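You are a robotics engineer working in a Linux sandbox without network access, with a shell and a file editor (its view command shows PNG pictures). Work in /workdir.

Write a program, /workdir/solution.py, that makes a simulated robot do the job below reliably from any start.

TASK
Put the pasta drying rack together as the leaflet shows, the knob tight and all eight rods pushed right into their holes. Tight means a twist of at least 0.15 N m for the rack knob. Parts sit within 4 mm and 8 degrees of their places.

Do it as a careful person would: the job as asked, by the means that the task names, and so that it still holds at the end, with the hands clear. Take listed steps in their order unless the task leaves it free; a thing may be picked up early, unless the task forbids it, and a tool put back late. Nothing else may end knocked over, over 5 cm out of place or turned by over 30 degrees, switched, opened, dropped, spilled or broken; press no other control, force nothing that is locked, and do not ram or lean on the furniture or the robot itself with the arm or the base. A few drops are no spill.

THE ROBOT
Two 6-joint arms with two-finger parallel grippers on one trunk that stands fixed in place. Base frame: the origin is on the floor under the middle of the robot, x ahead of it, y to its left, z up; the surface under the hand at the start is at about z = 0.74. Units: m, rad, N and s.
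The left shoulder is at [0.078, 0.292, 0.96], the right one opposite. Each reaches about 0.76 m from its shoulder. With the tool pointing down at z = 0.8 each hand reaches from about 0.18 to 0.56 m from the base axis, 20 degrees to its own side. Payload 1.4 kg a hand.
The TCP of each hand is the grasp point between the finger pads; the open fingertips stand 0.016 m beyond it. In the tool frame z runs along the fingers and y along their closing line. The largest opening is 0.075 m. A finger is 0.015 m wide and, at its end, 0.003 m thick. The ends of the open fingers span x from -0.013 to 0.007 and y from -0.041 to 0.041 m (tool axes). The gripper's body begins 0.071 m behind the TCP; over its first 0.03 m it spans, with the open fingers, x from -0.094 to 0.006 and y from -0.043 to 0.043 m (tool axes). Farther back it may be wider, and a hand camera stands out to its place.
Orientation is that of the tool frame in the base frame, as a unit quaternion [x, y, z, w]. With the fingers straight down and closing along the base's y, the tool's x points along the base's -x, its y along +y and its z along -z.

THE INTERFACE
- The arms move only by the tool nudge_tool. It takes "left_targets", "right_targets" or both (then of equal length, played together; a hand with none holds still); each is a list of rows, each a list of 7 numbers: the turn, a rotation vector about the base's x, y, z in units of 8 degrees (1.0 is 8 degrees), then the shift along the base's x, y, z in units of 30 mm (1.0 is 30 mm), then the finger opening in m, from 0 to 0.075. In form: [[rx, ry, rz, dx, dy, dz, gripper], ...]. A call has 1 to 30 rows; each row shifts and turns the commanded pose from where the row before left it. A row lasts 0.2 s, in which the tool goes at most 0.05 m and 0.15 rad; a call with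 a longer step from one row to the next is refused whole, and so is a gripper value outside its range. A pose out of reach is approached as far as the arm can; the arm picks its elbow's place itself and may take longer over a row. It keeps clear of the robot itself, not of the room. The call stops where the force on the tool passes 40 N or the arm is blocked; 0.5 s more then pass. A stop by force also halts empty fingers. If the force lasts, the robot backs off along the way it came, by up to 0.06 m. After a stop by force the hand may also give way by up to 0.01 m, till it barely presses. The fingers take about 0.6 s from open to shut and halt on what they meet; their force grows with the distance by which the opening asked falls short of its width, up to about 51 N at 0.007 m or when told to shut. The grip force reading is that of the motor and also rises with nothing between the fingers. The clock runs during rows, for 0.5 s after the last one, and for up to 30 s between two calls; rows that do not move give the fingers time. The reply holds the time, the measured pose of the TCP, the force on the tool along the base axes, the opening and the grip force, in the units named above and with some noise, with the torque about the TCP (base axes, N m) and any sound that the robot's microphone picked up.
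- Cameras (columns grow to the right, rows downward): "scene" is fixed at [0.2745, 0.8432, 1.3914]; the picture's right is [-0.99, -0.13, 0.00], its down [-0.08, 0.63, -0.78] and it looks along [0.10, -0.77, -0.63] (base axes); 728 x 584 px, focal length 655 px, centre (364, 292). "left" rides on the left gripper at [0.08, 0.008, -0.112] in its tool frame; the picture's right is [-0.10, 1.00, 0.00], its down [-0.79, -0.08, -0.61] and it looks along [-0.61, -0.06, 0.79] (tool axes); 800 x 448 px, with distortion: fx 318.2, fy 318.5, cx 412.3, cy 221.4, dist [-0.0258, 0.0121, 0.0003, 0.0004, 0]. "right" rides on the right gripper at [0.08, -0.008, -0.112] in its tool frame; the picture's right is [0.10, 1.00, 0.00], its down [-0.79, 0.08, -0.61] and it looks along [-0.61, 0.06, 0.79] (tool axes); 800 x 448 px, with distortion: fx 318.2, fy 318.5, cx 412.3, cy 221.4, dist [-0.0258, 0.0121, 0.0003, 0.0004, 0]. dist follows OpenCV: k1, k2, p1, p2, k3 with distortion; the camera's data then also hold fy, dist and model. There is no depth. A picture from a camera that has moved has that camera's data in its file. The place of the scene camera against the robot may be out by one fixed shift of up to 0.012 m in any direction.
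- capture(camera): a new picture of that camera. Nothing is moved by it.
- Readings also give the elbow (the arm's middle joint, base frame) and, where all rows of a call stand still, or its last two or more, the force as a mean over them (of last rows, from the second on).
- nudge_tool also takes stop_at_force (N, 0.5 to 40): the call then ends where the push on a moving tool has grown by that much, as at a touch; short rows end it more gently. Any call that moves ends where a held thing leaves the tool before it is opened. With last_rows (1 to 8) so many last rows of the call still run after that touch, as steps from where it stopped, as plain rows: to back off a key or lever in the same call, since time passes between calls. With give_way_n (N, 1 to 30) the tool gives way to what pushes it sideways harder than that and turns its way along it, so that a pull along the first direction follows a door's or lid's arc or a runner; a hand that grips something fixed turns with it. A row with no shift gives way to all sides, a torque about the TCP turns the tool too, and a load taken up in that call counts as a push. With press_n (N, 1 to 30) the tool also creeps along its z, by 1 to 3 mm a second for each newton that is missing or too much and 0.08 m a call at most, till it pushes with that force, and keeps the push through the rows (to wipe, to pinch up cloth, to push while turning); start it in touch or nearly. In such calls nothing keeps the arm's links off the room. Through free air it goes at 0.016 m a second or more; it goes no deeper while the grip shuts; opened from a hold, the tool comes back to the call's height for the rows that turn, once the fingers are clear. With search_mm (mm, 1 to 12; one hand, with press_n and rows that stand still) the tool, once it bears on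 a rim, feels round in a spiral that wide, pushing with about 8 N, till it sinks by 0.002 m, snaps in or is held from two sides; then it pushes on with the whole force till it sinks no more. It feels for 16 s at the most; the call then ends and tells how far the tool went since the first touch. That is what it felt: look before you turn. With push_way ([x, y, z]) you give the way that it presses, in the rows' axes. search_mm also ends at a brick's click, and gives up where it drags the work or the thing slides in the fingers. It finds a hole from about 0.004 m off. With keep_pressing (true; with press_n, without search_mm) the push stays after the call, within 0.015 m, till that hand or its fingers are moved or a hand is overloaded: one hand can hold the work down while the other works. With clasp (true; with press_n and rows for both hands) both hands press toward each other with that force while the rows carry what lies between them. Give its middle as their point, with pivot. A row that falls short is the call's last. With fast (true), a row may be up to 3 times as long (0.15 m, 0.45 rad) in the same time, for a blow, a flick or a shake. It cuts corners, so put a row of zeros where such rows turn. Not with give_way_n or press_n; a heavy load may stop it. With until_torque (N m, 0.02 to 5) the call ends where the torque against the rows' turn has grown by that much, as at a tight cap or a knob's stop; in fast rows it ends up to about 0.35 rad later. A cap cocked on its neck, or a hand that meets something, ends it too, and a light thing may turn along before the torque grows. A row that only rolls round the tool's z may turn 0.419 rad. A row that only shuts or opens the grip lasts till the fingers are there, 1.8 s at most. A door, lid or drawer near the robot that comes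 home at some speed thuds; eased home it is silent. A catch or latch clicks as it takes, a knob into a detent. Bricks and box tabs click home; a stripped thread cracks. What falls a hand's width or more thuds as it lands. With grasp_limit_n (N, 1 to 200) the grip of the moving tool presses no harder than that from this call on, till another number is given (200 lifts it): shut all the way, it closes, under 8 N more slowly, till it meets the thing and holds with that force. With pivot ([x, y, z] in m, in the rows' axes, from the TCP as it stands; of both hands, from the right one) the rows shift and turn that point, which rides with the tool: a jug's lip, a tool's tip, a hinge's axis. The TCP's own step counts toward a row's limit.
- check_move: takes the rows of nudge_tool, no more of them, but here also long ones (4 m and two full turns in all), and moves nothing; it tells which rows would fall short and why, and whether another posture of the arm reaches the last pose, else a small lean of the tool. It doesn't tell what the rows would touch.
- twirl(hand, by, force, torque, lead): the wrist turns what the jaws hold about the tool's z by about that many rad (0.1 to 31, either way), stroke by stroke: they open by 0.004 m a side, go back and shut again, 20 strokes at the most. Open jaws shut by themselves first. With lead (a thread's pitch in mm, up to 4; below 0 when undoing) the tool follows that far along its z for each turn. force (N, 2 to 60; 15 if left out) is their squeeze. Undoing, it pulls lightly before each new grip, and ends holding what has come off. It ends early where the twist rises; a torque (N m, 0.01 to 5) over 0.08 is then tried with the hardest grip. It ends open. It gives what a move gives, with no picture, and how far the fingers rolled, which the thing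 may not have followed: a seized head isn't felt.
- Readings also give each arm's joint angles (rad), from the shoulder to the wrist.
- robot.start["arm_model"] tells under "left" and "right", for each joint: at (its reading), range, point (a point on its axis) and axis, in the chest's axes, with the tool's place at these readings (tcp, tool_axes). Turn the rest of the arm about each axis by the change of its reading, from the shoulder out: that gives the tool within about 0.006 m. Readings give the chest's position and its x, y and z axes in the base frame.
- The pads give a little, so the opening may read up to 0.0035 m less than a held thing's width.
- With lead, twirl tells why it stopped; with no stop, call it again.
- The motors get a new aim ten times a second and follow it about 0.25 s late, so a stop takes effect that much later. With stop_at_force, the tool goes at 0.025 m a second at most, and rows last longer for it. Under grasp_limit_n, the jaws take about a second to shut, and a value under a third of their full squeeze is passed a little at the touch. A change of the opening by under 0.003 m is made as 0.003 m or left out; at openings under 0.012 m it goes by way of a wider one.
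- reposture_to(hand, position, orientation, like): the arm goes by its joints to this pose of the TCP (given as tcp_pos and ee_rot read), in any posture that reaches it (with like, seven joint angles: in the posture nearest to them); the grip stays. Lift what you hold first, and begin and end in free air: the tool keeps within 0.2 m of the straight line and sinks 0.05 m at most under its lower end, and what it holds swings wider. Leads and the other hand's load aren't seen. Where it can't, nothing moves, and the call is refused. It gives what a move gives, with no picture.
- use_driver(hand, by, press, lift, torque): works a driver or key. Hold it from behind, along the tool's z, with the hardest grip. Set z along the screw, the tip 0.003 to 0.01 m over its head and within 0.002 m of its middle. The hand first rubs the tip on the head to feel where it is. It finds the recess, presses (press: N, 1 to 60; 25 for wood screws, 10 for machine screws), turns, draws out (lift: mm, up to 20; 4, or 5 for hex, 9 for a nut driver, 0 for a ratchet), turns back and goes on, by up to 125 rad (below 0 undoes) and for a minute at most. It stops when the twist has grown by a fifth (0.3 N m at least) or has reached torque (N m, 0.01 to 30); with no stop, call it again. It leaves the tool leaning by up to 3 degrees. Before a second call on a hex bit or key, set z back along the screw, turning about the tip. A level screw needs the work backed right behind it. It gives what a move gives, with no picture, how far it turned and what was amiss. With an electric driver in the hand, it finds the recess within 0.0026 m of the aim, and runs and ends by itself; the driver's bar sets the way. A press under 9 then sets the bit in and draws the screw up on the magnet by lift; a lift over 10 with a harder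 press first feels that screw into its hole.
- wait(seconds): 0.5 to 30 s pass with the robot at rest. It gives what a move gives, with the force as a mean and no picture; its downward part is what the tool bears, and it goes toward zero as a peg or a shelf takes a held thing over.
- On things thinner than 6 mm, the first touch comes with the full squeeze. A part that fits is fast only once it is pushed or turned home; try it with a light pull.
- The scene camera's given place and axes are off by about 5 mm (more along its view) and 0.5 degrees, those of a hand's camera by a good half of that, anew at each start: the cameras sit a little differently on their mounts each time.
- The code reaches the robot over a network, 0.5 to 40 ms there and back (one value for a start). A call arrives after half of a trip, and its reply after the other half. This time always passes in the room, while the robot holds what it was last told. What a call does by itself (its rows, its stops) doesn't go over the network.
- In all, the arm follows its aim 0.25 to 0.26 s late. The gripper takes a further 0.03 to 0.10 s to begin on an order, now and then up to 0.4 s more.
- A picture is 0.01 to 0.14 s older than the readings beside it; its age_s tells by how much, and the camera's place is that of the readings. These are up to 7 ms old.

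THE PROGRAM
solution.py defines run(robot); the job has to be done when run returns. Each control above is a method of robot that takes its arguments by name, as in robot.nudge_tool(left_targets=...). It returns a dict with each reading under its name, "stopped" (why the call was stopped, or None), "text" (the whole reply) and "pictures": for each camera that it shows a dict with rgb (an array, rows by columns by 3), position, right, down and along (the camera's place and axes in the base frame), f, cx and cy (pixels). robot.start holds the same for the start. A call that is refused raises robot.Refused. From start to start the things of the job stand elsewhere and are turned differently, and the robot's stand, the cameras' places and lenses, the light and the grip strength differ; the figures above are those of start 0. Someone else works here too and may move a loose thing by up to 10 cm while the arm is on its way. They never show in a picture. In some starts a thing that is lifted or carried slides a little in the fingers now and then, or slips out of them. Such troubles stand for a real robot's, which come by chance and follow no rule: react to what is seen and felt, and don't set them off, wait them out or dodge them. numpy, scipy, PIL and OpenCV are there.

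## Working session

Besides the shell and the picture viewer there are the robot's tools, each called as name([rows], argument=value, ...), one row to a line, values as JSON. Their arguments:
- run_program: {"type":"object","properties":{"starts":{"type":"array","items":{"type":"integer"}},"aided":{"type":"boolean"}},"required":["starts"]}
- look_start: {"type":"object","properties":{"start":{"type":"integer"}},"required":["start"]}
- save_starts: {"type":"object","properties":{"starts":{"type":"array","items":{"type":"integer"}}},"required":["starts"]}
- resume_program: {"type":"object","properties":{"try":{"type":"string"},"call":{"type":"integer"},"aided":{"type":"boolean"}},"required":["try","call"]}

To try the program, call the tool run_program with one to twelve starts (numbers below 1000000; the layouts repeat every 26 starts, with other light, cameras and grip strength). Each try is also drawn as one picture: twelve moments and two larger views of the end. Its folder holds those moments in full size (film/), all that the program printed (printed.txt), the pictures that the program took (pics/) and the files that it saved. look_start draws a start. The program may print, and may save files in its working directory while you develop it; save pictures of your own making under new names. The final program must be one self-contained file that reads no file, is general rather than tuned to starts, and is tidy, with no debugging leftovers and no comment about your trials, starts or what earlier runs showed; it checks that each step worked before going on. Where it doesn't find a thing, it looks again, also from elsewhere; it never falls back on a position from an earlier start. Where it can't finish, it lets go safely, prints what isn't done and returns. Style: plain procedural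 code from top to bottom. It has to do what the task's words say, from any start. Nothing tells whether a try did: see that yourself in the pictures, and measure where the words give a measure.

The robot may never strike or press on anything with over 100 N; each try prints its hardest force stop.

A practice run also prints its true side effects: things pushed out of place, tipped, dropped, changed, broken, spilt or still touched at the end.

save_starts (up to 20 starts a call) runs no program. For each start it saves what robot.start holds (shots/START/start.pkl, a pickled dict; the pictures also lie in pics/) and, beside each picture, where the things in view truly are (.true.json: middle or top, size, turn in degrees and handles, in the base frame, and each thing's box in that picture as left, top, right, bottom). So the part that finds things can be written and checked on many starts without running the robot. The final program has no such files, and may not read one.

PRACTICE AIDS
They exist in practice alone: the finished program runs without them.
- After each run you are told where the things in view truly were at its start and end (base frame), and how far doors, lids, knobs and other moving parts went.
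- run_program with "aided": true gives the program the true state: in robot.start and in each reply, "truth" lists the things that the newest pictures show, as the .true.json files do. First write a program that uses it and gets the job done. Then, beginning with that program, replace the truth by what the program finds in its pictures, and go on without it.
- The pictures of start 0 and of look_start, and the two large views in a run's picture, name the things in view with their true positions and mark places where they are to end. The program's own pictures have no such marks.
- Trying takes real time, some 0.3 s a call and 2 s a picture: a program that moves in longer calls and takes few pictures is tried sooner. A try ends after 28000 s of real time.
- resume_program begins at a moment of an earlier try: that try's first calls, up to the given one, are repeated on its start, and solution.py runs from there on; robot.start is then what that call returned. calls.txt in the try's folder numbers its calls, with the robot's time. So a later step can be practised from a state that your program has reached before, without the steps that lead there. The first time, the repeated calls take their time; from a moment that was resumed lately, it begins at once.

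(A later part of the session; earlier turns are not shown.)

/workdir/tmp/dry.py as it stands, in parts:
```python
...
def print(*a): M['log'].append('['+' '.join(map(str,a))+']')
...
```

```bash
cd /workdir; grep -v "^\[[0-9]* [0-9]*s|[0-9]*\]   move\|grip " runs/041_start0/log.txt | cut -c1-220 | tail -150
```

```text
[296 0s|0] STEP
[297 0s|2]   see scene UP 0.79/0.0 r5 0.92/0.0 r6 0.89/0.0 r7 0.91/0.0 r8 0.91/0.0 | 
[297 0s|2] FIT_ON KN
[299 359s|14]   see right KN 0.95/0.1 RE 0.89/0.9 SP 0.84/0.9 GR 0.84/0.9 r8 0.89/2.2 r7 0.86/2.3 r6 0.86/2.4 | KN [-2.8  2.1 24.4] [-0.5  0.6  0. ]
[301 363s|22]   see left KN 0.98/1.0 RE 0.93/0.5 GR 0.89/0.5 | KN [-3.2  1.6 24.5] [-0.8  1.   0. ]
[302 363s|24]   see right KN 0.95/0.2 RE 0.89/0.1 SP 0.84/0.1 GR 0.83/0.1 r8 0.91/0.3 r7 0.86/0.3 r6 0.87/0.3 | KN [-3.1  1.6 24.5] [-0.8  1.   0. ]
[304 365s|28]   see left KN 0.98/0.3 GR 0.85/0.1 | KN [-0.8  1.4 18.3] [-0.2  0.3  0. ]
[305 365s|29]   see right KN 0.93/0.2 RE 0.90/0.8 SP 0.84/0.8 GR 0.80/0.8 r8 0.89/1.3 r7 0.86/1.3 r6 0.86/1.3 | KN [-0.5  0.7 18.2] [-0.4  0.2  0. ]
[309 368s|35]   see left KN 0.98/0.2 GR 0.91/0.1 | KN [-0.3  0.3 17.1] [-0.2 -0.1 -0. ]
[310 368s|37]   see right KN 0.95/0.0 RE 0.91/0.2 SP 0.84/0.2 GR 0.80/0.2 r8 0.90/0.3 r7 0.88/0.3 r6 0.88/0.3 | KN [-0.2  0.1 17. ] [-0.2 -0.1 -0. ]
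[314 373s|44]   see left KN 0.74/1.1 GR 0.92/0.4 | 
[315 373s|45]   see right KN 0.95/0.4 RE 0.89/0.3 SP 0.84/0.3 GR 0.86/0.4 r8 0.90/0.2 r7 0.88/0.3 r6 0.87/0.3 | 
[315 373s|45]   seated ('KN', np.True_, [0.2, 6.3, 0.3])
[315 373s|45] JOIN_RACK KN
[315 373s|45] STEP
[316 373s|47]   see scene LO 0.97/0.7 UP 0.93/0.7 PO 0.79/0.4 RE 0.96/0.3 SP 0.81/0.3 GR 0.95/0.2 KN 0.98/0.4 r1 0.90/0.0 r3 0.92/0.0 r4 0.93/0.0 r5 0.92/0.0 r6 0.88/0.0 r7 0.92/0.0 r8 0.93/0.0 | 
[316 373s|47] TIGHTEN
[317 377s|50] TAKE_HOLD left LO [-80.   0.   4.] [  0. 135.   0.]
[319 380s|55]   see left LO 0.98/1.4 PO 0.84/1.3 UP 0.97/1.4 r4 0.87/0.5 | 
[324 388s|77]   see right KN 0.79/0.6 GR 0.82/0.2 SP 0.84/0.3 RE 0.98/0.4 | 
[342 440s|200]   see right KN 0.89/2.3 GR 0.87/1.2 SP 0.77/1.3 RE 0.98/1.4 r6 0.88/1.2 r5 0.84/1.3 | 
[342 440s|200]   check_knob 4.7
[358 489s|325]   see right KN 0.89/1.7 GR 0.87/1.0 SP 0.77/1.1 RE 0.98/1.1 r5 0.80/0.6 | 
[358 489s|325]   check_knob 3.4
[374 538s|434]   see right KN 0.89/1.7 GR 0.86/0.3 SP 0.79/0.3 RE 0.95/0.3 r6 0.89/0.5 | 
[374 538s|434]   check_knob 1.9
[390 586s|571]   see right KN 0.88/1.9 GR 0.87/0.5 SP 0.80/0.6 RE 0.97/0.6 r7 0.84/0.5 r6 0.84/0.6 | 
[390 586s|571]   check_knob 0.2
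[395 601s|602] STOPPED nudge_tool stopped in row 4 (right hand): the torque grew by the amount asked; the commanded pose is now the measured one
[395 601s|602] TEXT nudge_tool stopped in row 4 (right hand): the torque grew by the amount asked; the commanded pose is now the measured one
[397 602s|607]   see right KN 0.87/1.3 GR 0.87/1.1 SP 0.78/1.1 RE 0.89/1.0 r7 0.84/0.3 r6 0.79/0.3 | 
[397 602s|607]   check_knob 0.1
[400 605s|611]   see left LO 0.97/0.6 UP 0.97/0.6 PO 0.84/0.5 r4 0.84/0.5 r3 0.74/0.5 r2 0.88/0.5 | 
[400 605s|611] STEP
[401 605s|613]   see scene LO 0.97/0.3 UP 0.92/0.3 PO 0.82/0.3 RE 0.95/0.3 SP 0.83/0.3 GR 0.91/0.3 KN 0.95/0.3 r1 0.92/0.0 r3 0.90/0.0 r5 0.92/0.0 r6 0.89/0.0 r7 0.91/0.0 r8 0.90/0.0 | 
[401 605s|613] TURN_RACK 0.7505375833342152
[402 610s|616] TAKE_HOLD right KN [ 0. -0.  2.] [-22.6 130.4  10.6]
[404 612s|619]   see right KN 0.94/0.7 GR 0.88/0.2 SP 0.80/0.2 RE 0.95/0.2 | 
[411 621s|635]   see right GR 0.86/3.0 KN 0.81/2.9 RE 0.88/3.0 SP 0.78/3.0 r7 0.84/0.1 r6 0.80/0.1 r5 0.81/0.1 | 
[411 621s|635] STEP
[412 621s|637]   see scene LO 0.06/0.3 UP 0.95/0.3 r5 0.92/0.1 r6 0.88/0.1 r7 0.93/0.1 r8 0.93/0.1 | 
[412 621s|638] PICK r8 
[413 627s|643] TAKE_HOLD left r8 [ -7.5   0.  -25.7] [ 0. 70.  0.]
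[415 631s|647]   see left r8 0.91/0.5 r7 0.91/0.4 r6 0.93/0.4 r5 0.88/0.3 | 
[420 636s|654]   see left r8 0.89/0.9 r7 0.91/2.0 r6 0.90/2.1 r5 0.88/1.9 | 
[420 636s|654] STEP
[421 636s|656]   see scene LO 0.81/0.2 UP 0.92/0.2 RE 0.03/0.1 GR 0.44/0.1 KN 0.78/0.5 r5 0.90/0.1 r6 0.89/0.1 r7 0.86/0.1 | 
[421 636s|656] PICK r4 
[422 641s|661] TAKE_HOLD right r4 [ -7.5   0.  -25.7] [ 0. 70.  0.]
[424 645s|665]   see right r4 0.91/0.3 r3 0.82/0.3 r2 0.86/0.3 r1 0.84/0.3 | 
[429 650s|673]   see right r4 0.84/0.5 r3 0.85/1.1 r2 0.86/1.3 r1 0.85/1.3 | 
[429 650s|673] STEP
[430 650s|674]   see scene LO 0.89/0.1 UP 0.95/0.1 r5 0.91/0.1 r6 0.88/0.1 r7 0.91/0.1 | 
[430 650s|674] PUSH_PAIR
[432 655s|681]   see left r8 0.83/0.2 RE 0.63/0.3 PO 0.64/0.2 LO 0.99/0.1 UP 0.98/0.1 | r8 [  1.5  -1.3 -26.3]
[434 657s|685]   see right r4 0.77/0.3 r3 0.93/0.6 r2 0.92/0.7 r1 0.92/0.7 | r8 [  1.4  -1.2 -26.2] r4 [ -0.1  -1.  -25. ]
[436 659s|689]   see left r8 0.86/0.2 PO 0.69/0.7 LO 0.99/0.8 UP 0.99/0.8 r1 0.87/1.1 | r8 [-1.   0.9 -5.8] r4 [-0.7 -0.4 -5.4]
[437 659s|691]   see right r4 0.75/0.2 PO 0.82/0.4 r3 0.87/0.6 r2 0.88/0.6 r1 0.86/0.7 | r8 [-1.   0.9 -5.9] r4 [-0.2 -0.2 -5.4]
[440 661s|695]   see left r8 0.86/0.1 PO 0.74/0.1 LO 0.99/0.1 UP 0.99/0.1 r1 0.87/0.3 | r8 [-0.4  0.5 -3.4] r4 [ 0.1  0.1 -4.1]
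[441 661s|697]   see right r4 0.75/0.2 PO 0.82/0.0 r3 0.88/0.1 r2 0.87/0.0 r1 0.84/0.0 | r8 [-0.4  0.5 -3.4] r4 [ 0.3  0.1 -4.2]
[441 661s|698]   search_in_hand (False, '[-21.6   0.2  15.7] [ -0.1 -69.9   0.3]')
[453 675s|727]   see left r8 0.82/1.2 RE 0.94/0.3 GR 0.89/0.6 PO 0.75/0.2 SP 0.81/0.4 LO 0.96/1.0 UP 0.99/1.0 | 
[453 675s|727]   check_rods [('r8', [0.5, -0.1, 18.0])]
[454 675s|729]   see right r4 0.74/1.8 RE 0.82/0.2 GR 0.90/0.1 PO 0.82/0.4 SP 0.84/0.1 LO 0.96/1.1 UP 0.98/1.1 | 
[454 675s|729]   check_rods [('r4', [0.5, 0.5, 17.8])]
[454 675s|729] STEP
[455 675s|730]   see scene LO 0.88/0.4 UP 0.97/0.4 PO 0.82/0.4 RE 0.86/0.3 r1 0.82/0.1 r3 0.92/0.1 r5 0.90/0.1 r6 0.87/0.1 r7 0.92/0.1 r8 0.85/0.3 | 
[455 675s|730] TURN_RACK 1.535076203657315
[456 680s|733] TAKE_HOLD right KN [ 0. -0.  2.] [-96.5 100.4  43.4]
[458 682s|736]   see right KN 0.82/0.2 GR 0.86/0.4 SP 0.84/0.4 RE 0.96/0.5 | 
[467 696s|758]   see right GR 0.89/2.0 KN 0.84/1.9 RE 0.96/1.9 SP 0.84/1.9 | 
[467 696s|758] STEP
[468 696s|759]   see scene LO 0.95/0.7 UP 0.71/0.7 r5 0.91/0.1 r6 0.88/0.1 r7 0.93/0.1 r8 0.65/0.5 | 
[468 696s|760] PICK r7 
[469 702s|765] TAKE_HOLD left r7 [ -7.5   0.  -25.7] [ 0. 70.  0.]
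[471 705s|768]   see left r7 0.91/1.5 r6 0.87/1.9 r5 0.89/1.9 LO 0.88/2.7 | 
[476 710s|775]   see left r7 0.89/0.7 r6 0.91/1.4 r5 0.89/1.3 | 
[476 710s|775] STEP
[477 710s|777]   see scene LO 0.96/0.3 UP 0.75/0.3 RE 0.03/0.2 SP 0.24/0.2 GR 0.34/0.2 KN 0.78/0.2 r5 0.90/0.1 r6 0.35/0.1 r8 0.82/0.2 | 
[477 710s|780] PICK r3 
[478 718s|790] TAKE_HOLD right r3 [ -7.5   0.  -25.7] [ 0. 70.  0.]
[480 722s|796]   see right r3 0.89/1.1 r2 0.84/1.3 r1 0.90/1.3 LO 0.97/0.4 | 
[487 729s|807]   see right r3 0.84/1.0 r2 0.83/0.6 r1 0.85/0.6 LO 0.96/0.2 | 
[487 729s|807] STEP
[488 729s|808]   see scene LO 0.95/0.1 UP 0.93/0.1 r5 0.91/0.1 r6 0.42/0.1 r8 0.69/0.1 | 
[488 729s|812]   enter r6 [469.1 422.1 759. ] [-78.6  62.7  78.6]
[488 729s|812]   see scene r6 0.91/0.0 | 
[488 729s|812] PUSH_PAIR
[490 738s|824]   see left r7 0.81/0.1 RE 0.77/0.2 PO 0.77/0.3 r4 0.90/1.3 r8 0.92/0.3 LO 0.99/0.6 | r7 [  0.3   0.8 -25.8]
[492 740s|828]   see right r3 0.79/0.3 r2 0.93/0.9 r1 0.91/0.9 r8 0.91/0.2 | r7 [  0.3   0.7 -25.7] r3 [ -0.9  -0.7 -25.3]
[494 742s|831]   see left r7 0.80/0.1 RE 0.68/0.5 PO 0.75/0.5 r4 0.93/0.6 r8 0.88/0.4 LO 0.99/0.4 | r7 [-0.3 -0.8 -5.7] r3 [-0.7  0.4 -4.4]
[495 742s|833]   see right r3 0.73/0.3 PO 0.75/0.9 r2 0.86/0.5 r1 0.81/0.5 r4 0.92/1.7 | r7 [-0.2 -1.3 -6.2] r3 [ 0.2  0.5 -3.8]
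[495 742s|834]   search_in_hand (False, '[-22.1  -0.1  14.5] [  0.3 -70.   -0. ]')
[498 745s|838]   see left r7 0.82/0.1 RE 0.87/0.0 PO 0.75/0.0 r4 0.92/0.1 r8 0.91/0.1 LO 0.99/0.1 | r7 [-0.8 -0.3 -4.4] r3 [ 0.9  1.1 -3.3]
[499 745s|840]   see right r3 0.74/0.3 PO 0.77/0.1 r2 0.85/0.2 r1 0.79/0.2 r4 0.90/0.1 | r7 [-0.8 -0.3 -4.4] r3 [ 1.4  1.1 -3.6]
[499 745s|840]   search_in_hand (False, '[-22.   -0.1  14.2] [  0.3 -70.2  -0. ]')
[511 759s|869]   see left r7 0.39/2.7 RE 0.77/2.3 GR 0.85/2.0 PO 0.56/2.6 SP 0.81/2.1 r4 0.91/0.7 r8 0.65/4.3 | 
[511 759s|870] FORGET r7
[511 759s|870] PRINT Setback: a rod is not in its hole
[511 759s|870] AT check_rods < push_pair < work_on_rods < next_step < next_step < work
[511 759s|870] GET_CLEAR
[512 759s|872]   see left LO 0.92/2.6 UP 0.72/2.6 PO 0.62/2.1 RE 0.83/1.8 SP 0.81/1.7 GR 0.93/1.6 r1 0.89/0.2 r4 0.92/0.6 r8 0.60/3.1 | 
[512 759s|875]   enter r7 [ 676.2 -282.   759. ] [-8.2 89.7  8.2]
[512 759s|875]   see left r7 0.86/0.5 | 
[513 759s|880]   see right LO 0.98/1.0 UP 0.90/1.0 PO 0.79/0.7 RE 0.90/0.6 SP 0.84/0.5 GR 0.94/0.5 r3 0.76/1.6 r4 0.86/1.0 r8 0.46/0.5 | 
[513 759s|880] STEP
[514 759s|882]   see scene LO 0.98/0.5 UP 0.89/0.5 PO 0.79/0.4 RE 0.71/0.4 r1 0.73/0.1 r4 0.83/0.3 r5 0.93/0.1 r6 0.89/0.0 r7 0.07/1.0 r8 0.75/0.6 | 
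[514 759s|882]   see scene r7 0.87/1.1 RE 0.92/0.0 | 
[514 759s|882] PUSH_PAIR
[514 759s|882] RETAKE_ROD left ('red hub', 3)
[514 759s|882] TAKE_HOLD left r7 [ -7.5   0.  -25.7] [ 0. 70.  0.]
[516 766s|885]   see left r7 0.82/2.6 GR 0.88/0.8 SP 0.82/0.9 RE 0.89/0.9 | 
[521 772s|889] RETAKE_ROD right ('red hub', 1)
[521 772s|889] TAKE_HOLD right r3 [ -7.5   0.  -25.7] [ 0. 70.  0.]
[523 772s|893]   see right r3 0.80/1.6 GR 0.84/1.1 SP 0.83/1.1 RE 0.87/1.1 | r7 [ 0.3 -0.5 17.5]
[534 784s|920]   see left r7 0.31/0.8 RE 0.96/0.8 GR 0.92/0.8 PO 0.61/0.8 SP 0.81/0.8 r4 0.91/1.1 r8 0.59/0.4 | 
[534 784s|920] FORGET r7
[534 784s|920] PRINT Setback: a rod is not in its hole
[534 784s|920] AT check_rods < push_pair < work_on_rods < next_step < next_step < work
[534 784s|920] GET_CLEAR
[535 784s|922]   see left LO 0.94/1.0 UP 0.69/1.0 PO 0.62/0.4 RE 0.83/0.3 SP 0.80/0.2 GR 0.90/0.1 r1 0.85/0.3 r4 0.92/0.2 r8 0.61/0.4 | 
[536 784s|931]   see right LO 0.99/1.0 UP 0.88/1.0 PO 0.79/0.7 RE 0.89/0.6 SP 0.83/0.5 GR 0.86/0.5 r3 0.73/1.5 r4 0.91/0.8 r8 0.46/0.5 | 
[536 784s|935] STEP
[537 784s|940]   see scene LO 0.98/0.5 UP 0.89/0.5 PO 0.78/0.6 RE 0.65/0.5 r1 0.79/0.1 r4 0.83/0.3 r5 0.89/0.1 r6 0.92/0.0 r8 0.79/0.8 | 
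[537 784s|940]   see scene r7 0.88/1.1 RE 0.85/0.0 | 
[537 784s|940] PUSH_PAIR
[537 784s|940] RETAKE_ROD left ('red hub', 3)
[537 784s|940] TAKE_HOLD left r7 [ -7.5   0.  -25.7] [ 0. 70.  0.]
[539 796s|943]   see left r7 0.82/1.8 GR 0.82/0.1 SP 0.79/0.1 RE 0.93/0.2 | 
[542 800s|948] RETAKE_ROD right ('red hub', 1)
[542 800s|948] TAKE_HOLD right r3 [ -7.5   0.  -25.7] [ 0. 70.  0.]
[544 801s|952]   see right r3 0.75/0.8 GR 0.89/0.7 SP 0.83/0.7 RE 0.89/0.7 | r7 [ 0.4 -0.1 17.5]
[555 813s|982]   see left r7 0.32/1.9 RE 0.83/1.5 GR 0.87/1.2 PO 0.57/1.9 SP 0.81/1.4 r4 0.89/0.4 r8 0.72/2.9 | 
[555 813s|982] FORGET r7
[555 813s|982] PRINT Setback: a rod is not in its hole
[555 813s|982] AT check_rods < push_pair < work_on_rods < next_step < next_step < work
[555 813s|982] GET_CLEAR
[556 813s|984]   see left LO 0.90/2.2 UP 0.72/2.2 PO 0.62/0.9 RE 0.77/0.6 SP 0.82/0.4 GR 0.86/0.3 r1 0.90/0.5 r4 0.89/0.3 r8 0.64/0.9 | 
[557 813s|992]   see right LO 0.99/1.4 UP 0.88/1.5 PO 0.79/1.3 RE 0.89/1.3 SP 0.81/1.2 GR 0.87/1.2 r3 0.69/3.3 r4 0.90/1.3 r8 0.81/1.3 | 
[557 813s|995] STEP
[557 813s|995] ABORT
```

View /workdir/start0/pics/000_scene.png

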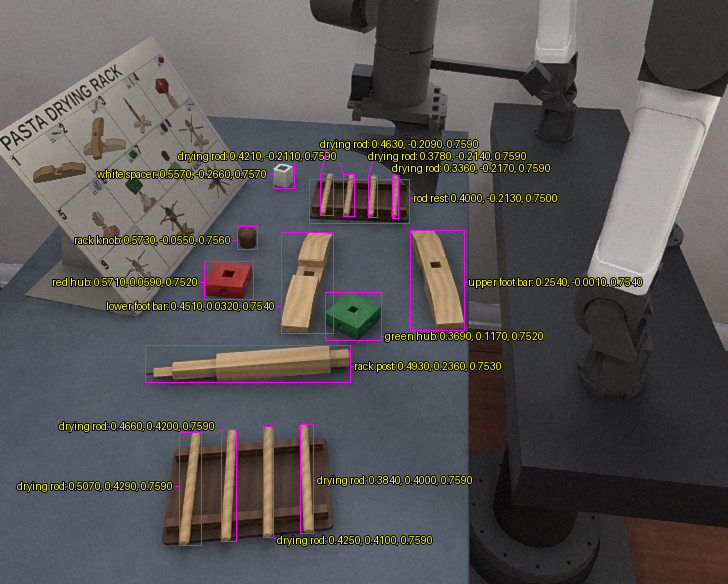

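```bash
cd /workdir; cat tmp/tr.py; cat tmp/ed.py; cat tmp/lib.py; grep -n "move\|STOP" runs/041_start0/log.txt | sed -n '/\[37[0-9] /,/\[412 /p' | cut -c1-200; tail -1 runs/041_start0/truth.jsonl | python3 -c "
import json,sys
c,t=json.loads(sys.stdin.read())
print([x for x in t if 'knob' in json.dumps(x)])"
```

```text
import json,sys
run,lo,hi=sys.argv[1],int(sys.argv[2]),int(sys.argv[3]); names=sys.argv[4].split(',')
for l in open('/workdir/runs/%s/truth.jsonl'%run):
    c,t=json.loads(l)
    if lo<=c<=hi:
        r=[(x['name'][:9],*x['centre'],x['yaw'],x.get('tilt')) for x in t if any(n in x['name'] for n in names) and not ('rod' in x['name'] and x['centre'][2]<0.76 and 'lying' not in names)]
        if r: print(c,*r)
import os; os.chdir('/workdir/src')
def sub(f,a,b):
    s=open(f).read(); assert a in s,(f,a); open(f,'w').write(s.replace(a,b,1))
def between(f,a,b,new):
    s=open(f).read(); i=s.index(a); j=s.index(b,i) if b else len(s); open(f,'w').write(s[:i]+new+s[j:])
import pickle,json,time,sys,types
for f in ('head','kin','shapes','vision','belief','finding','motion','looking','handling'): exec(compile(open(f'/workdir/src/{f}.py').read(),f,'exec'))
np.set_printoptions(precision=3,suppress=True,linewidth=200)
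def true_pose(t):
    y=np.radians(t['yaw'])
    if t['name']=='rack post': R=rz(y)@rx(-np.pi/2)
    elif t['name']=='drying rod': R=rz(y)@ry(np.pi/2)
    else: R=rz(y)
    return pose(t['centre'],R)
def draw(pic,Ss,sc=1):
    im=cv2.resize(pic['rgb'],None,fx=sc,fy=sc,interpolation=cv2.INTER_CUBIC)
    for S in Ss:
        for i,(u,v) in enumerate(S['uv']):
            cv2.circle(im,(int(round(((u+.5)*sc-.5)*4)),int(round(((v+.5)*sc-.5)*4))),3,(0,255,255),-1,cv2.LINE_AA,2)
    return im
def save(f,im): cv2.imwrite('/workdir/tmp/'+f,im[...,::-1])
def load_truth(s):
    st=pickle.load(open(f'/workdir/shots/{s}/start.pkl','rb'));begin(types.SimpleNamespace(start=st))
    TR={}
    for c in('scene','left','right'):
        for t in json.load(open(f'/workdir/shots/{s}/pics/000_{c}.true.json'))['things']: TR[(t['name'],tuple(t['centre']))]=t
    for t in TR.values():
        if t['name'] in SHAPES: enter(t['name'],true_pose(t))
    for side in (1,-1):
        rods=[t for t in TR.values() if t['name']=='drying rod' and t['centre'][1]*side>0]
        assert len(rods)==4
        rest=pose([*np.mean([t['centre'] for t in rods],0)[:2],TABLE],rz(np.radians(rods[0]['yaw'])))
        for rod,o in zip(RODS[4*len(WORLD['rests']):],ROD_ROW): enter(rod,rest@pose([0,o,ROD_ON_REST],ry(np.pi/2)))
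        WORLD['rests'].append(rest)
    return st,TR
def load_ck(path):
    arms,things,world,start=pickle.load(open(path,'rb'))
    ARMS.update(arms);THINGS.clear();THINGS.update(things);WORLD.update(world);WORLD['robot']=types.SimpleNamespace(start=start)
def load_pic(f):
    p=json.load(open(f+'.json')); p['rgb']=cv2.imread(f+'.png')[...,::-1].copy()
    return develop(p,f.split('_')[-1])
def free_fit(p,camera,C0=None,doubt=(.006,.02)):
    """true camera pose for a picture with things fixed"""
    saved=snapshot(); P=WORLD['P']; 
    if C0 is not None:
        M=inv(ARMS[camera]['mount'])@inv(tool_pose(camera))@C0
        e=ARMS[camera]['errors'].copy(); e[MOUNT]=np.concatenate([M[:3,3],turn_vector(M)]); ARMS[camera]['errors']=e
    pic=develop(p,camera); i=np.arange(SIZE)[SLOT[camera]][MOUNT]
    for k in range(2):
        WORLD['P']=np.zeros((SIZE,SIZE)); WORLD['P'][i,i]=np.array([doubt[0]]*3+[doubt[1]]*3)**2
        sc,_=fit_picture(pic,[n for n in THINGS if n in SHAPES and n not in RODS])
    C=camera_state(pic)[0]; restore(saved); WORLD['P']=P
    return C,sc
def pic_of(run,call):
    import glob
    caps=[int(l.split()[0]) for l in open('/workdir/runs/%s/calls.txt'%run) if l.strip().endswith('capture')]
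    files=[f for f in sorted(glob.glob('/workdir/runs/%s/pics/*.png'%run),key=lambda f:int(f.split('/')[-1].split('_')[0])) if '/000_' not in f]
    return load_pic(files[caps.index(call)-len(caps)][:-4])
63:[372 534s|422]   move right miss [ 2.  -1.  -0.2] F[-2.1, -3.4, -0.8] M0.02 w30.1 | 
67:[376 544s|453]   move right miss [ 2.2 -0.7  1.7] F[0.8, -0.8, 0.0] M0.04 w30.1 | 
69:[379 554s|483]   move right miss [ 1.4 -1.3  0.5] F[-1.1, -2.6, -1.9] M0.03 w30.1 | 
71:[382 564s|509]   move right miss [ 1.9 -1.2  0.1] F[-1.5, -3.5, -2.1] M0.04 w30.1 | 
73:[385 573s|533]   move right miss [ 1.7 -1.6  0.2] F[-0.9, -4.0, -2.0] M0.01 w30.1 | 
75:[388 582s|558]   move right miss [ 2.6 -1.5 -0.3] F[-1.0, -4.9, -1.1] M0.08 w30.1 | 
79:[392 593s|587]   move right miss [ 2.1 -0.5  1.7] F[-0.8, -2.8, 1.0] M0.29 w30.1 | 
81:[395 601s|602] STOPPED nudge_tool stopped in row 4 (right hand): the torque grew by the amount asked; the commanded pose is now the measured one
83:[395 601s|602]   move right miss [-2.7 -0.8  0.8] F[-1.8, -1.1, -1.2] M0.03 w30.1 | 
94:[408 619s|631]   move right miss [0.1 3.6 1. ] F[1.3, 0.6, 0.1] M0.19 w29.9 | 
114:[431 655s|680]   move left miss [1.6 1.1 1.1] F[-0.3, 0.9, 0.5] M0.03 w8.7 | r8 [  1.5  -1.4 -26.2]
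116:[433 657s|684]   move right miss [-0.9 -0.2 -0.7] F[0.4, -0.1, -2.7] M0.02 w8.5 | r8 [  1.4  -1.2 -26.2] r4 [ -0.7  -1.2 -25.2]
118:[435 659s|688]   move left miss [-0.6  0.3 -1.4] F[-3.2, 1.9, -0.9] M-0.04 w8.7 right miss [-0.4 -0.6 -0.6] F[-1.4, -1.3, -0.6] M0.03 w8.5 | r8 [-1.   1.  -5.2] r4 [-0.7 -0.2 -5.6]
121:[438 660s|693]   move left miss [-0.2 -0.1 -0.3] F[-3.6, 1.7, -0.8] M0.04 w8.7 right miss [ 0.4 -0.1  0.1] F[-1.6, -2.1, -1.1] M0.04 w8.5 | r8 [-0.6  0.2 -4.3] r4 [ 0.   0.1 -4.1]
122:[439 661s|694]   move left miss [-0.6 -0.2 -0.1] F[-1.6, 1.3, -0.1] M-0.02 w8.7 | r8 [-0.5  0.6 -3.4] r4 [ 0.1  0.1 -4. ]
126:[442 663s|701]   move left miss [-0.3  0.   0. ] F[-1.4, 1.2, 0.0] M-0.01 w8.7 | r8 [-0.2  0.3 -3.2] r4 [ 0.4  0.1 -4.1]
127:[443 664s|702]   move left miss [ 0.2 -0.1 -0. ] F[-0.8, 2.1, -1.0] M0.01 w8.7 | r8 [-0.1 -0.4 -3.1] r4 [ 0.5  0.2 -4. ]
128:[444 666s|705]   move left miss [-0.2  0.9 -0.2] F[-3.0, 1.9, -0.4] M-0.01 w8.7 right miss [ 0.6 -0.6  0.4] F[-2.1, -2.1, -0.6] M0.01 w8.5 | r8 [ 0.1 -0.2  3.1] r4 [0.5 0.7 3.4]
129:[445 667s|708]   move left miss [-0.6  1.4  0.1] F[-1.8, 1.6, -0.4] M0.01 w8.7 right miss [ 1.6 -0.5  1.4] F[-2.7, -2.6, -1.0] M0.06 w8.5 | r8 [-0.   0.2  8.6] r4 [1.4 1.7 9.6]
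130:[446 668s|712]   move left miss [-0.  -1.6 -0.1] F[-1.6, 2.5, 0.3] M0.00 w8.7 right miss [ 0.5 -0.5  1.2] F[0.8, -2.5, 1.7] M0.11 w8.5 | r8 [-0.   0.3 11.2] r4 [ 1.6  1.2 10.2]
131:[447 669s|715]   move left miss [-1.  -5.2 -0.5] F[-2.9, 4.3, -1.3] M0.02 w8.5 right miss [0.4 7.7 0.6] F[-1.4, -2.5, 0.1] M0.02 w8.5 | r8 [ 0.1  1.7 17.5] r4 [ 2.7 -1.4 19. ]
132:[448 670s|718]   move left miss [0.9 1.9 0.8] F[-1.7, 8.5, -0.9] M0.03 w8.5 right miss [1.9 1.2 2. ] F[-2.6, -8.5, 1.2] M0.11 w8.5 | r8 [ 0.2 -1.2 16.5] r4 [ 3.1  2.3 21.4]
133:[449 672s|720]   move left miss [0.7 1.1 0.4] F[3.4, 6.7, 0.6] M-0.01 w8.5 right miss [ 0.8 -0.7 -0.7] F[0.8, -8.6, 4.5] M0.06 w8.5 | r8 [-0.1 -0.9 16.3] r4 [-0.2  2.2 21.7]
134:[450 673s|723]   move left miss [0.1 0.6 0.6] F[5.4, 1.1, 1.8] M0.06 w8.5 right miss [ 1.4 -1.   0.5] F[-2.3, -4.5, 0.0] M0.05 w8.5 | r8 [ 0.6  0.1 16.8] r4 [ 0.5  1.8 21.8]
145:[464 694s|755]   move right miss [-1.   1.4 -0.7] F[-0.4, -1.0, 0.0] M0.17 w30.1 | 
167:[489 738s|823]   move left miss [-0.9  0.9  0.3] F[-2.0, 0.9, -0.5] M0.03 w8.5 | r7 [  0.4   1.2 -25.9]
169:[491 740s|827]   move right miss [-1.  -0.1 -0.7] F[0.6, -0.8, -1.4] M0.02 w8.5 | r7 [  0.2   0.8 -25.7] r3 [ -1.1  -1.  -25.1]
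171:[493 742s|830]   move left miss [ 0.9  0.2 -0.5] F[-2.4, 0.2, -1.6] M-0.03 w8.5 right miss [ 0.5  0.4 -0.7] F[-0.4, -1.7, 0.0] M0.05 w8.5 | r7 [-0.2 -1.1 -5.2] r3 [-0.8  0.5 -4.6]
175:[496 744s|836]   move left miss [0.9 0.  0. ] F[-3.7, 2.7, -1.4] M-0.06 w8.5 right miss [0.3 0.2 0.2] F[-2.1, -0.7, -0.9] M-0.05 w8.5 | r7 [-0.5 -1.2 -3.9] r3 [ 0.5 -0.1 -3.5]
176:[497 745s|837]   move left miss [ 0.2 -0.1 -0.7] F[-0.2, 1.6, 0.0] M0.02 w8.5 right miss [1.1 0.2 0.4] F[-2.6, -1.4, -0.7] M0.02 w8.5 | r7 [-0.8 -0.4 -4.3] r3 [ 0.9  1.1 -3.3]
180:[500 747s|842]   move left miss [-0.2 -0.1  0.6] F[-1.7, 0.6, -1.1] M0.02 w8.5 right miss [ 0.   0.1 -0.1] F[-3.4, -1.8, -1.6] M0.02 w8.5 | r7 [ 0.3  0.5 -3.3] r3 [-0.   0.  -3.9]
181:[501 748s|843]   move left miss [-0.4  0.1 -0.1] F[-2.3, 0.7, -1.0] M-0.01 w8.5 | r7 [-0.2  0.6 -4.1] r3 [ 0.1 -0.  -3.8]
182:[502 749s|845]   move left miss [1.8 2.2 0.7] F[-3.4, 2.5, -0.7] M-0.09 w8.5 right miss [ 0.5 -2.1  0.2] F[-1.4, -2.8, -1.1] M0.02 w8.5 | r7 [-0.2 -1.9  1.6] r3 [-0.4  0.9  1.9]
183:[503 750s|848]   move left miss [1.4 7.3 1.3] F[-2.2, 3.7, 1.6] M-0.07 w8.5 right miss [-0.5 -7.   1.1] F[-1.8, -3.7, 1.0] M0.05 w8.5 | r7 [-0.1 -1.9  2.6] r3 [-0.1  1.5  2.9]
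184:[504 751s|851]   move left miss [-0.3 -1.5  0.5] F[2.6, -0.3, -1.3] M0.02 w8.5 right miss [0.4 3.4 1. ] F[1.5, 0.1, -0.1] M-0.04 w8.5 | r7 [0.9 1.  5.1] r3 [ 2.1 -0.1  7.4]
185:[505 752s|853]   move left miss [  0.3 -10.2  -0.2] F[-2.0, 1.4, -0.9] M-0.01 w8.5 right miss [ 0.3  7.7 -0. ] F[-0.7, -2.0, -1.4] M-0.01 w8.5 | r7 [ 1.8  1.  16.4] r3 [ 2.7 -1.2 16.3]
186:[506 754s|856]   move left miss [ 1.1 -1.   0.5] F[-2.6, 8.2, -1.2] M-0.03 w8.5 right miss [ 0.9  1.8 -0.5] F[-1.2, -6.5, 0.1] M0.04 w8.5 | r7 [ 1.2 -0.7 18.4] r3 [ 1.3  1.2 19.2]
187:[507 755s|860]   move left miss [0.9 1.3 0.6] F[2.2, 8.3, 3.1] M-0.02 w8.5 right miss [ 1.1 -0.3 -0.1] F[-1.7, -9.0, 1.1] M0.08 w8.5 | r7 [ 0.7 -1.  18. ] r3 [ 0.7  2.  20. ]
188:[508 756s|864]   move left miss [1.5 1.  0.3] F[-0.7, 3.3, 0.5] M0.01 w8.5 right miss [ 1.4 -0.8  0.9] F[0.0, -4.2, 1.4] M0.06 w8.5 | r7 [ 0.3 -1.7 18. ] r3 [ 1.3  2.1 20.3]
208:[522 772s|892]   move right miss [-0.6 -1.   0.5] F[1.8, 1.6, 0.9] M-0.06 w29.7 | r7 [ 0.3 -0.5 16.8]
210:[524 774s|896]   move right miss [ 0.3 -1.2  0.7] F[-2.0, -1.1, 0.3] M0.01 w29.7 | r7 [ 0.3 -0.5 17.5]
211:[525 776s|898]   move right miss [-0.4 -0.2  0.5] F[0.1, -0.2, 1.3] M0.05 w29.7 | r7 [ 0.4 -0.5 17.5]
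213:[527 778s|904]   move left miss [-0.3  0.9  0.5] F[-0.1, 2.6, 0.0] M-0.02 w8.5 right miss [ 0.2  0.2 -0.2] F[-1.1, -2.9, -0.6] M0.02 w8.5 | r7 [ 0.4  0.1 17.6] r3 [-0.3 -0.2 18.1]
214:[528 779s|907]   move left miss [0.5 0.8 0.6] F[-1.6, 5.5, -0.7] M-0.01 w8.5 right miss [ 0.1 -1.1 -0.2] F[-1.9, -5.5, -0.2] M0.05 w8.5 | r7 [ 0.3 -0.6 17.8] r3 [-0.4  0.6 18. ]
215:[529 780s|910]   move left miss [ 0.1  1.3 -0. ] F[-1.4, 6.8, -1.0] M-0.01 w8.5 right miss [ 0.1 -1.1 -0.3] F[-2.9, -6.5, 0.5] M0.00 w8.5 | r7 [-0.4 -0.2 17.4] r3 [-0.7  0.2 17.9]
216:[530 781s|913]   move left miss [0.2 1.1 0.1] F[2.6, 7.5, 1.1] M0.01 w8.5 right miss [ 0.4 -0.9 -0.3] F[0.6, -7.6, 2.3] M0.04 w8.5 | r7 [-0.2 -0.5 17.3] r3 [-0.7  0.9 18. ]
217:[531 782s|916]   move left miss [0.6 0.3 0.3] F[0.0, 2.5, 0.1] M0.01 w8.5 right miss [ 0.2 -0.7  0. ] F[1.2, -0.7, 0.6] M-0.08 w8.5 | r7 [ 0.3 -0.4 18. ] r3 [-0.2  0.4 18.3]
235:[543 801s|951]   move right miss [ 0.6 -0.4  0.3] F[2.8, 1.9, 1.0] M-0.03 w29.7 | r7 [ 0.4 -0.2 17.1]
237:[545 803s|956]   move right miss [ 1.  -2.   0.4] F[0.1, -0.1, 0.6] M0.03 w29.7 | r7 [ 0.4 -0.1 17.5]
238:[546 804s|959]   move right miss [-0.2  0.   0.1] F[-0.2, -1.6, 0.9] M0.05 w29.7 | r7 [ 0.3 -0.1 17.5]
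240:[548 806s|964]   move left miss [-0.4  1.3  0.5] F[0.8, 1.9, -0.1] M0.00 w8.5 right miss [-0.3  0.4 -0.5] F[-2.3, -3.5, -0.2] M0.06 w8.5 | r7 [-0.1  0.7 17.2] r3 [-0.4 -0.5 18.4]
241:[549 807s|967]   move left miss [ 0.1  0.4 -0.4] F[-0.1, 5.0, 0.6] M0.00 w8.5 right miss [ 0.2 -1.6 -0. ] F[0.0, -4.3, 0.9] M0.01 w8.5 | r7 [-0.9 -0.2 17.8] r3 [-0.5  0.8 17.8]
242:[550 808s|970]   move left miss [-0.2  1.1 -0.5] F[0.9, 5.7, 1.1] M-0.04 w8.5 right miss [ 0.3 -0.8 -0.3] F[-1.6, -7.4, 0.9] M0.00 w8.5 | r7 [-1.   0.1 17.6] r3 [-1.   0.6 18. ]
243:[551 810s|974]   move left miss [0.1 0.9 0.1] F[2.6, 7.7, -0.1] M0.05 w8.5 right miss [ 0.5 -1.  -0.8] F[-1.0, -8.5, 1.2] M0.07 w8.5 | r7 [-0.4 -0.3 17.7] r3 [-1.2  0.9 18. ]
244:[552 811s|978]   move left miss [-0.3  0.4 -0.1] F[0.3, 1.9, -0.1] M0.06 w8.5 right miss [ 0.2 -0.7 -0.6] F[3.4, -0.9, 2.1] M-0.05 w8.5 | r7 [-0.2  0.4 18.3] r3 [-0.6  0.1 18.3]
[{'name': 'rack knob', 'centre': [0.397, -0.009, 1.016], 'size': [0.032, 0.031, 0.032], 'yaw': 106.0, 'tilt': 0, 'foot_top_z': [1.0, 1.032]}]
```

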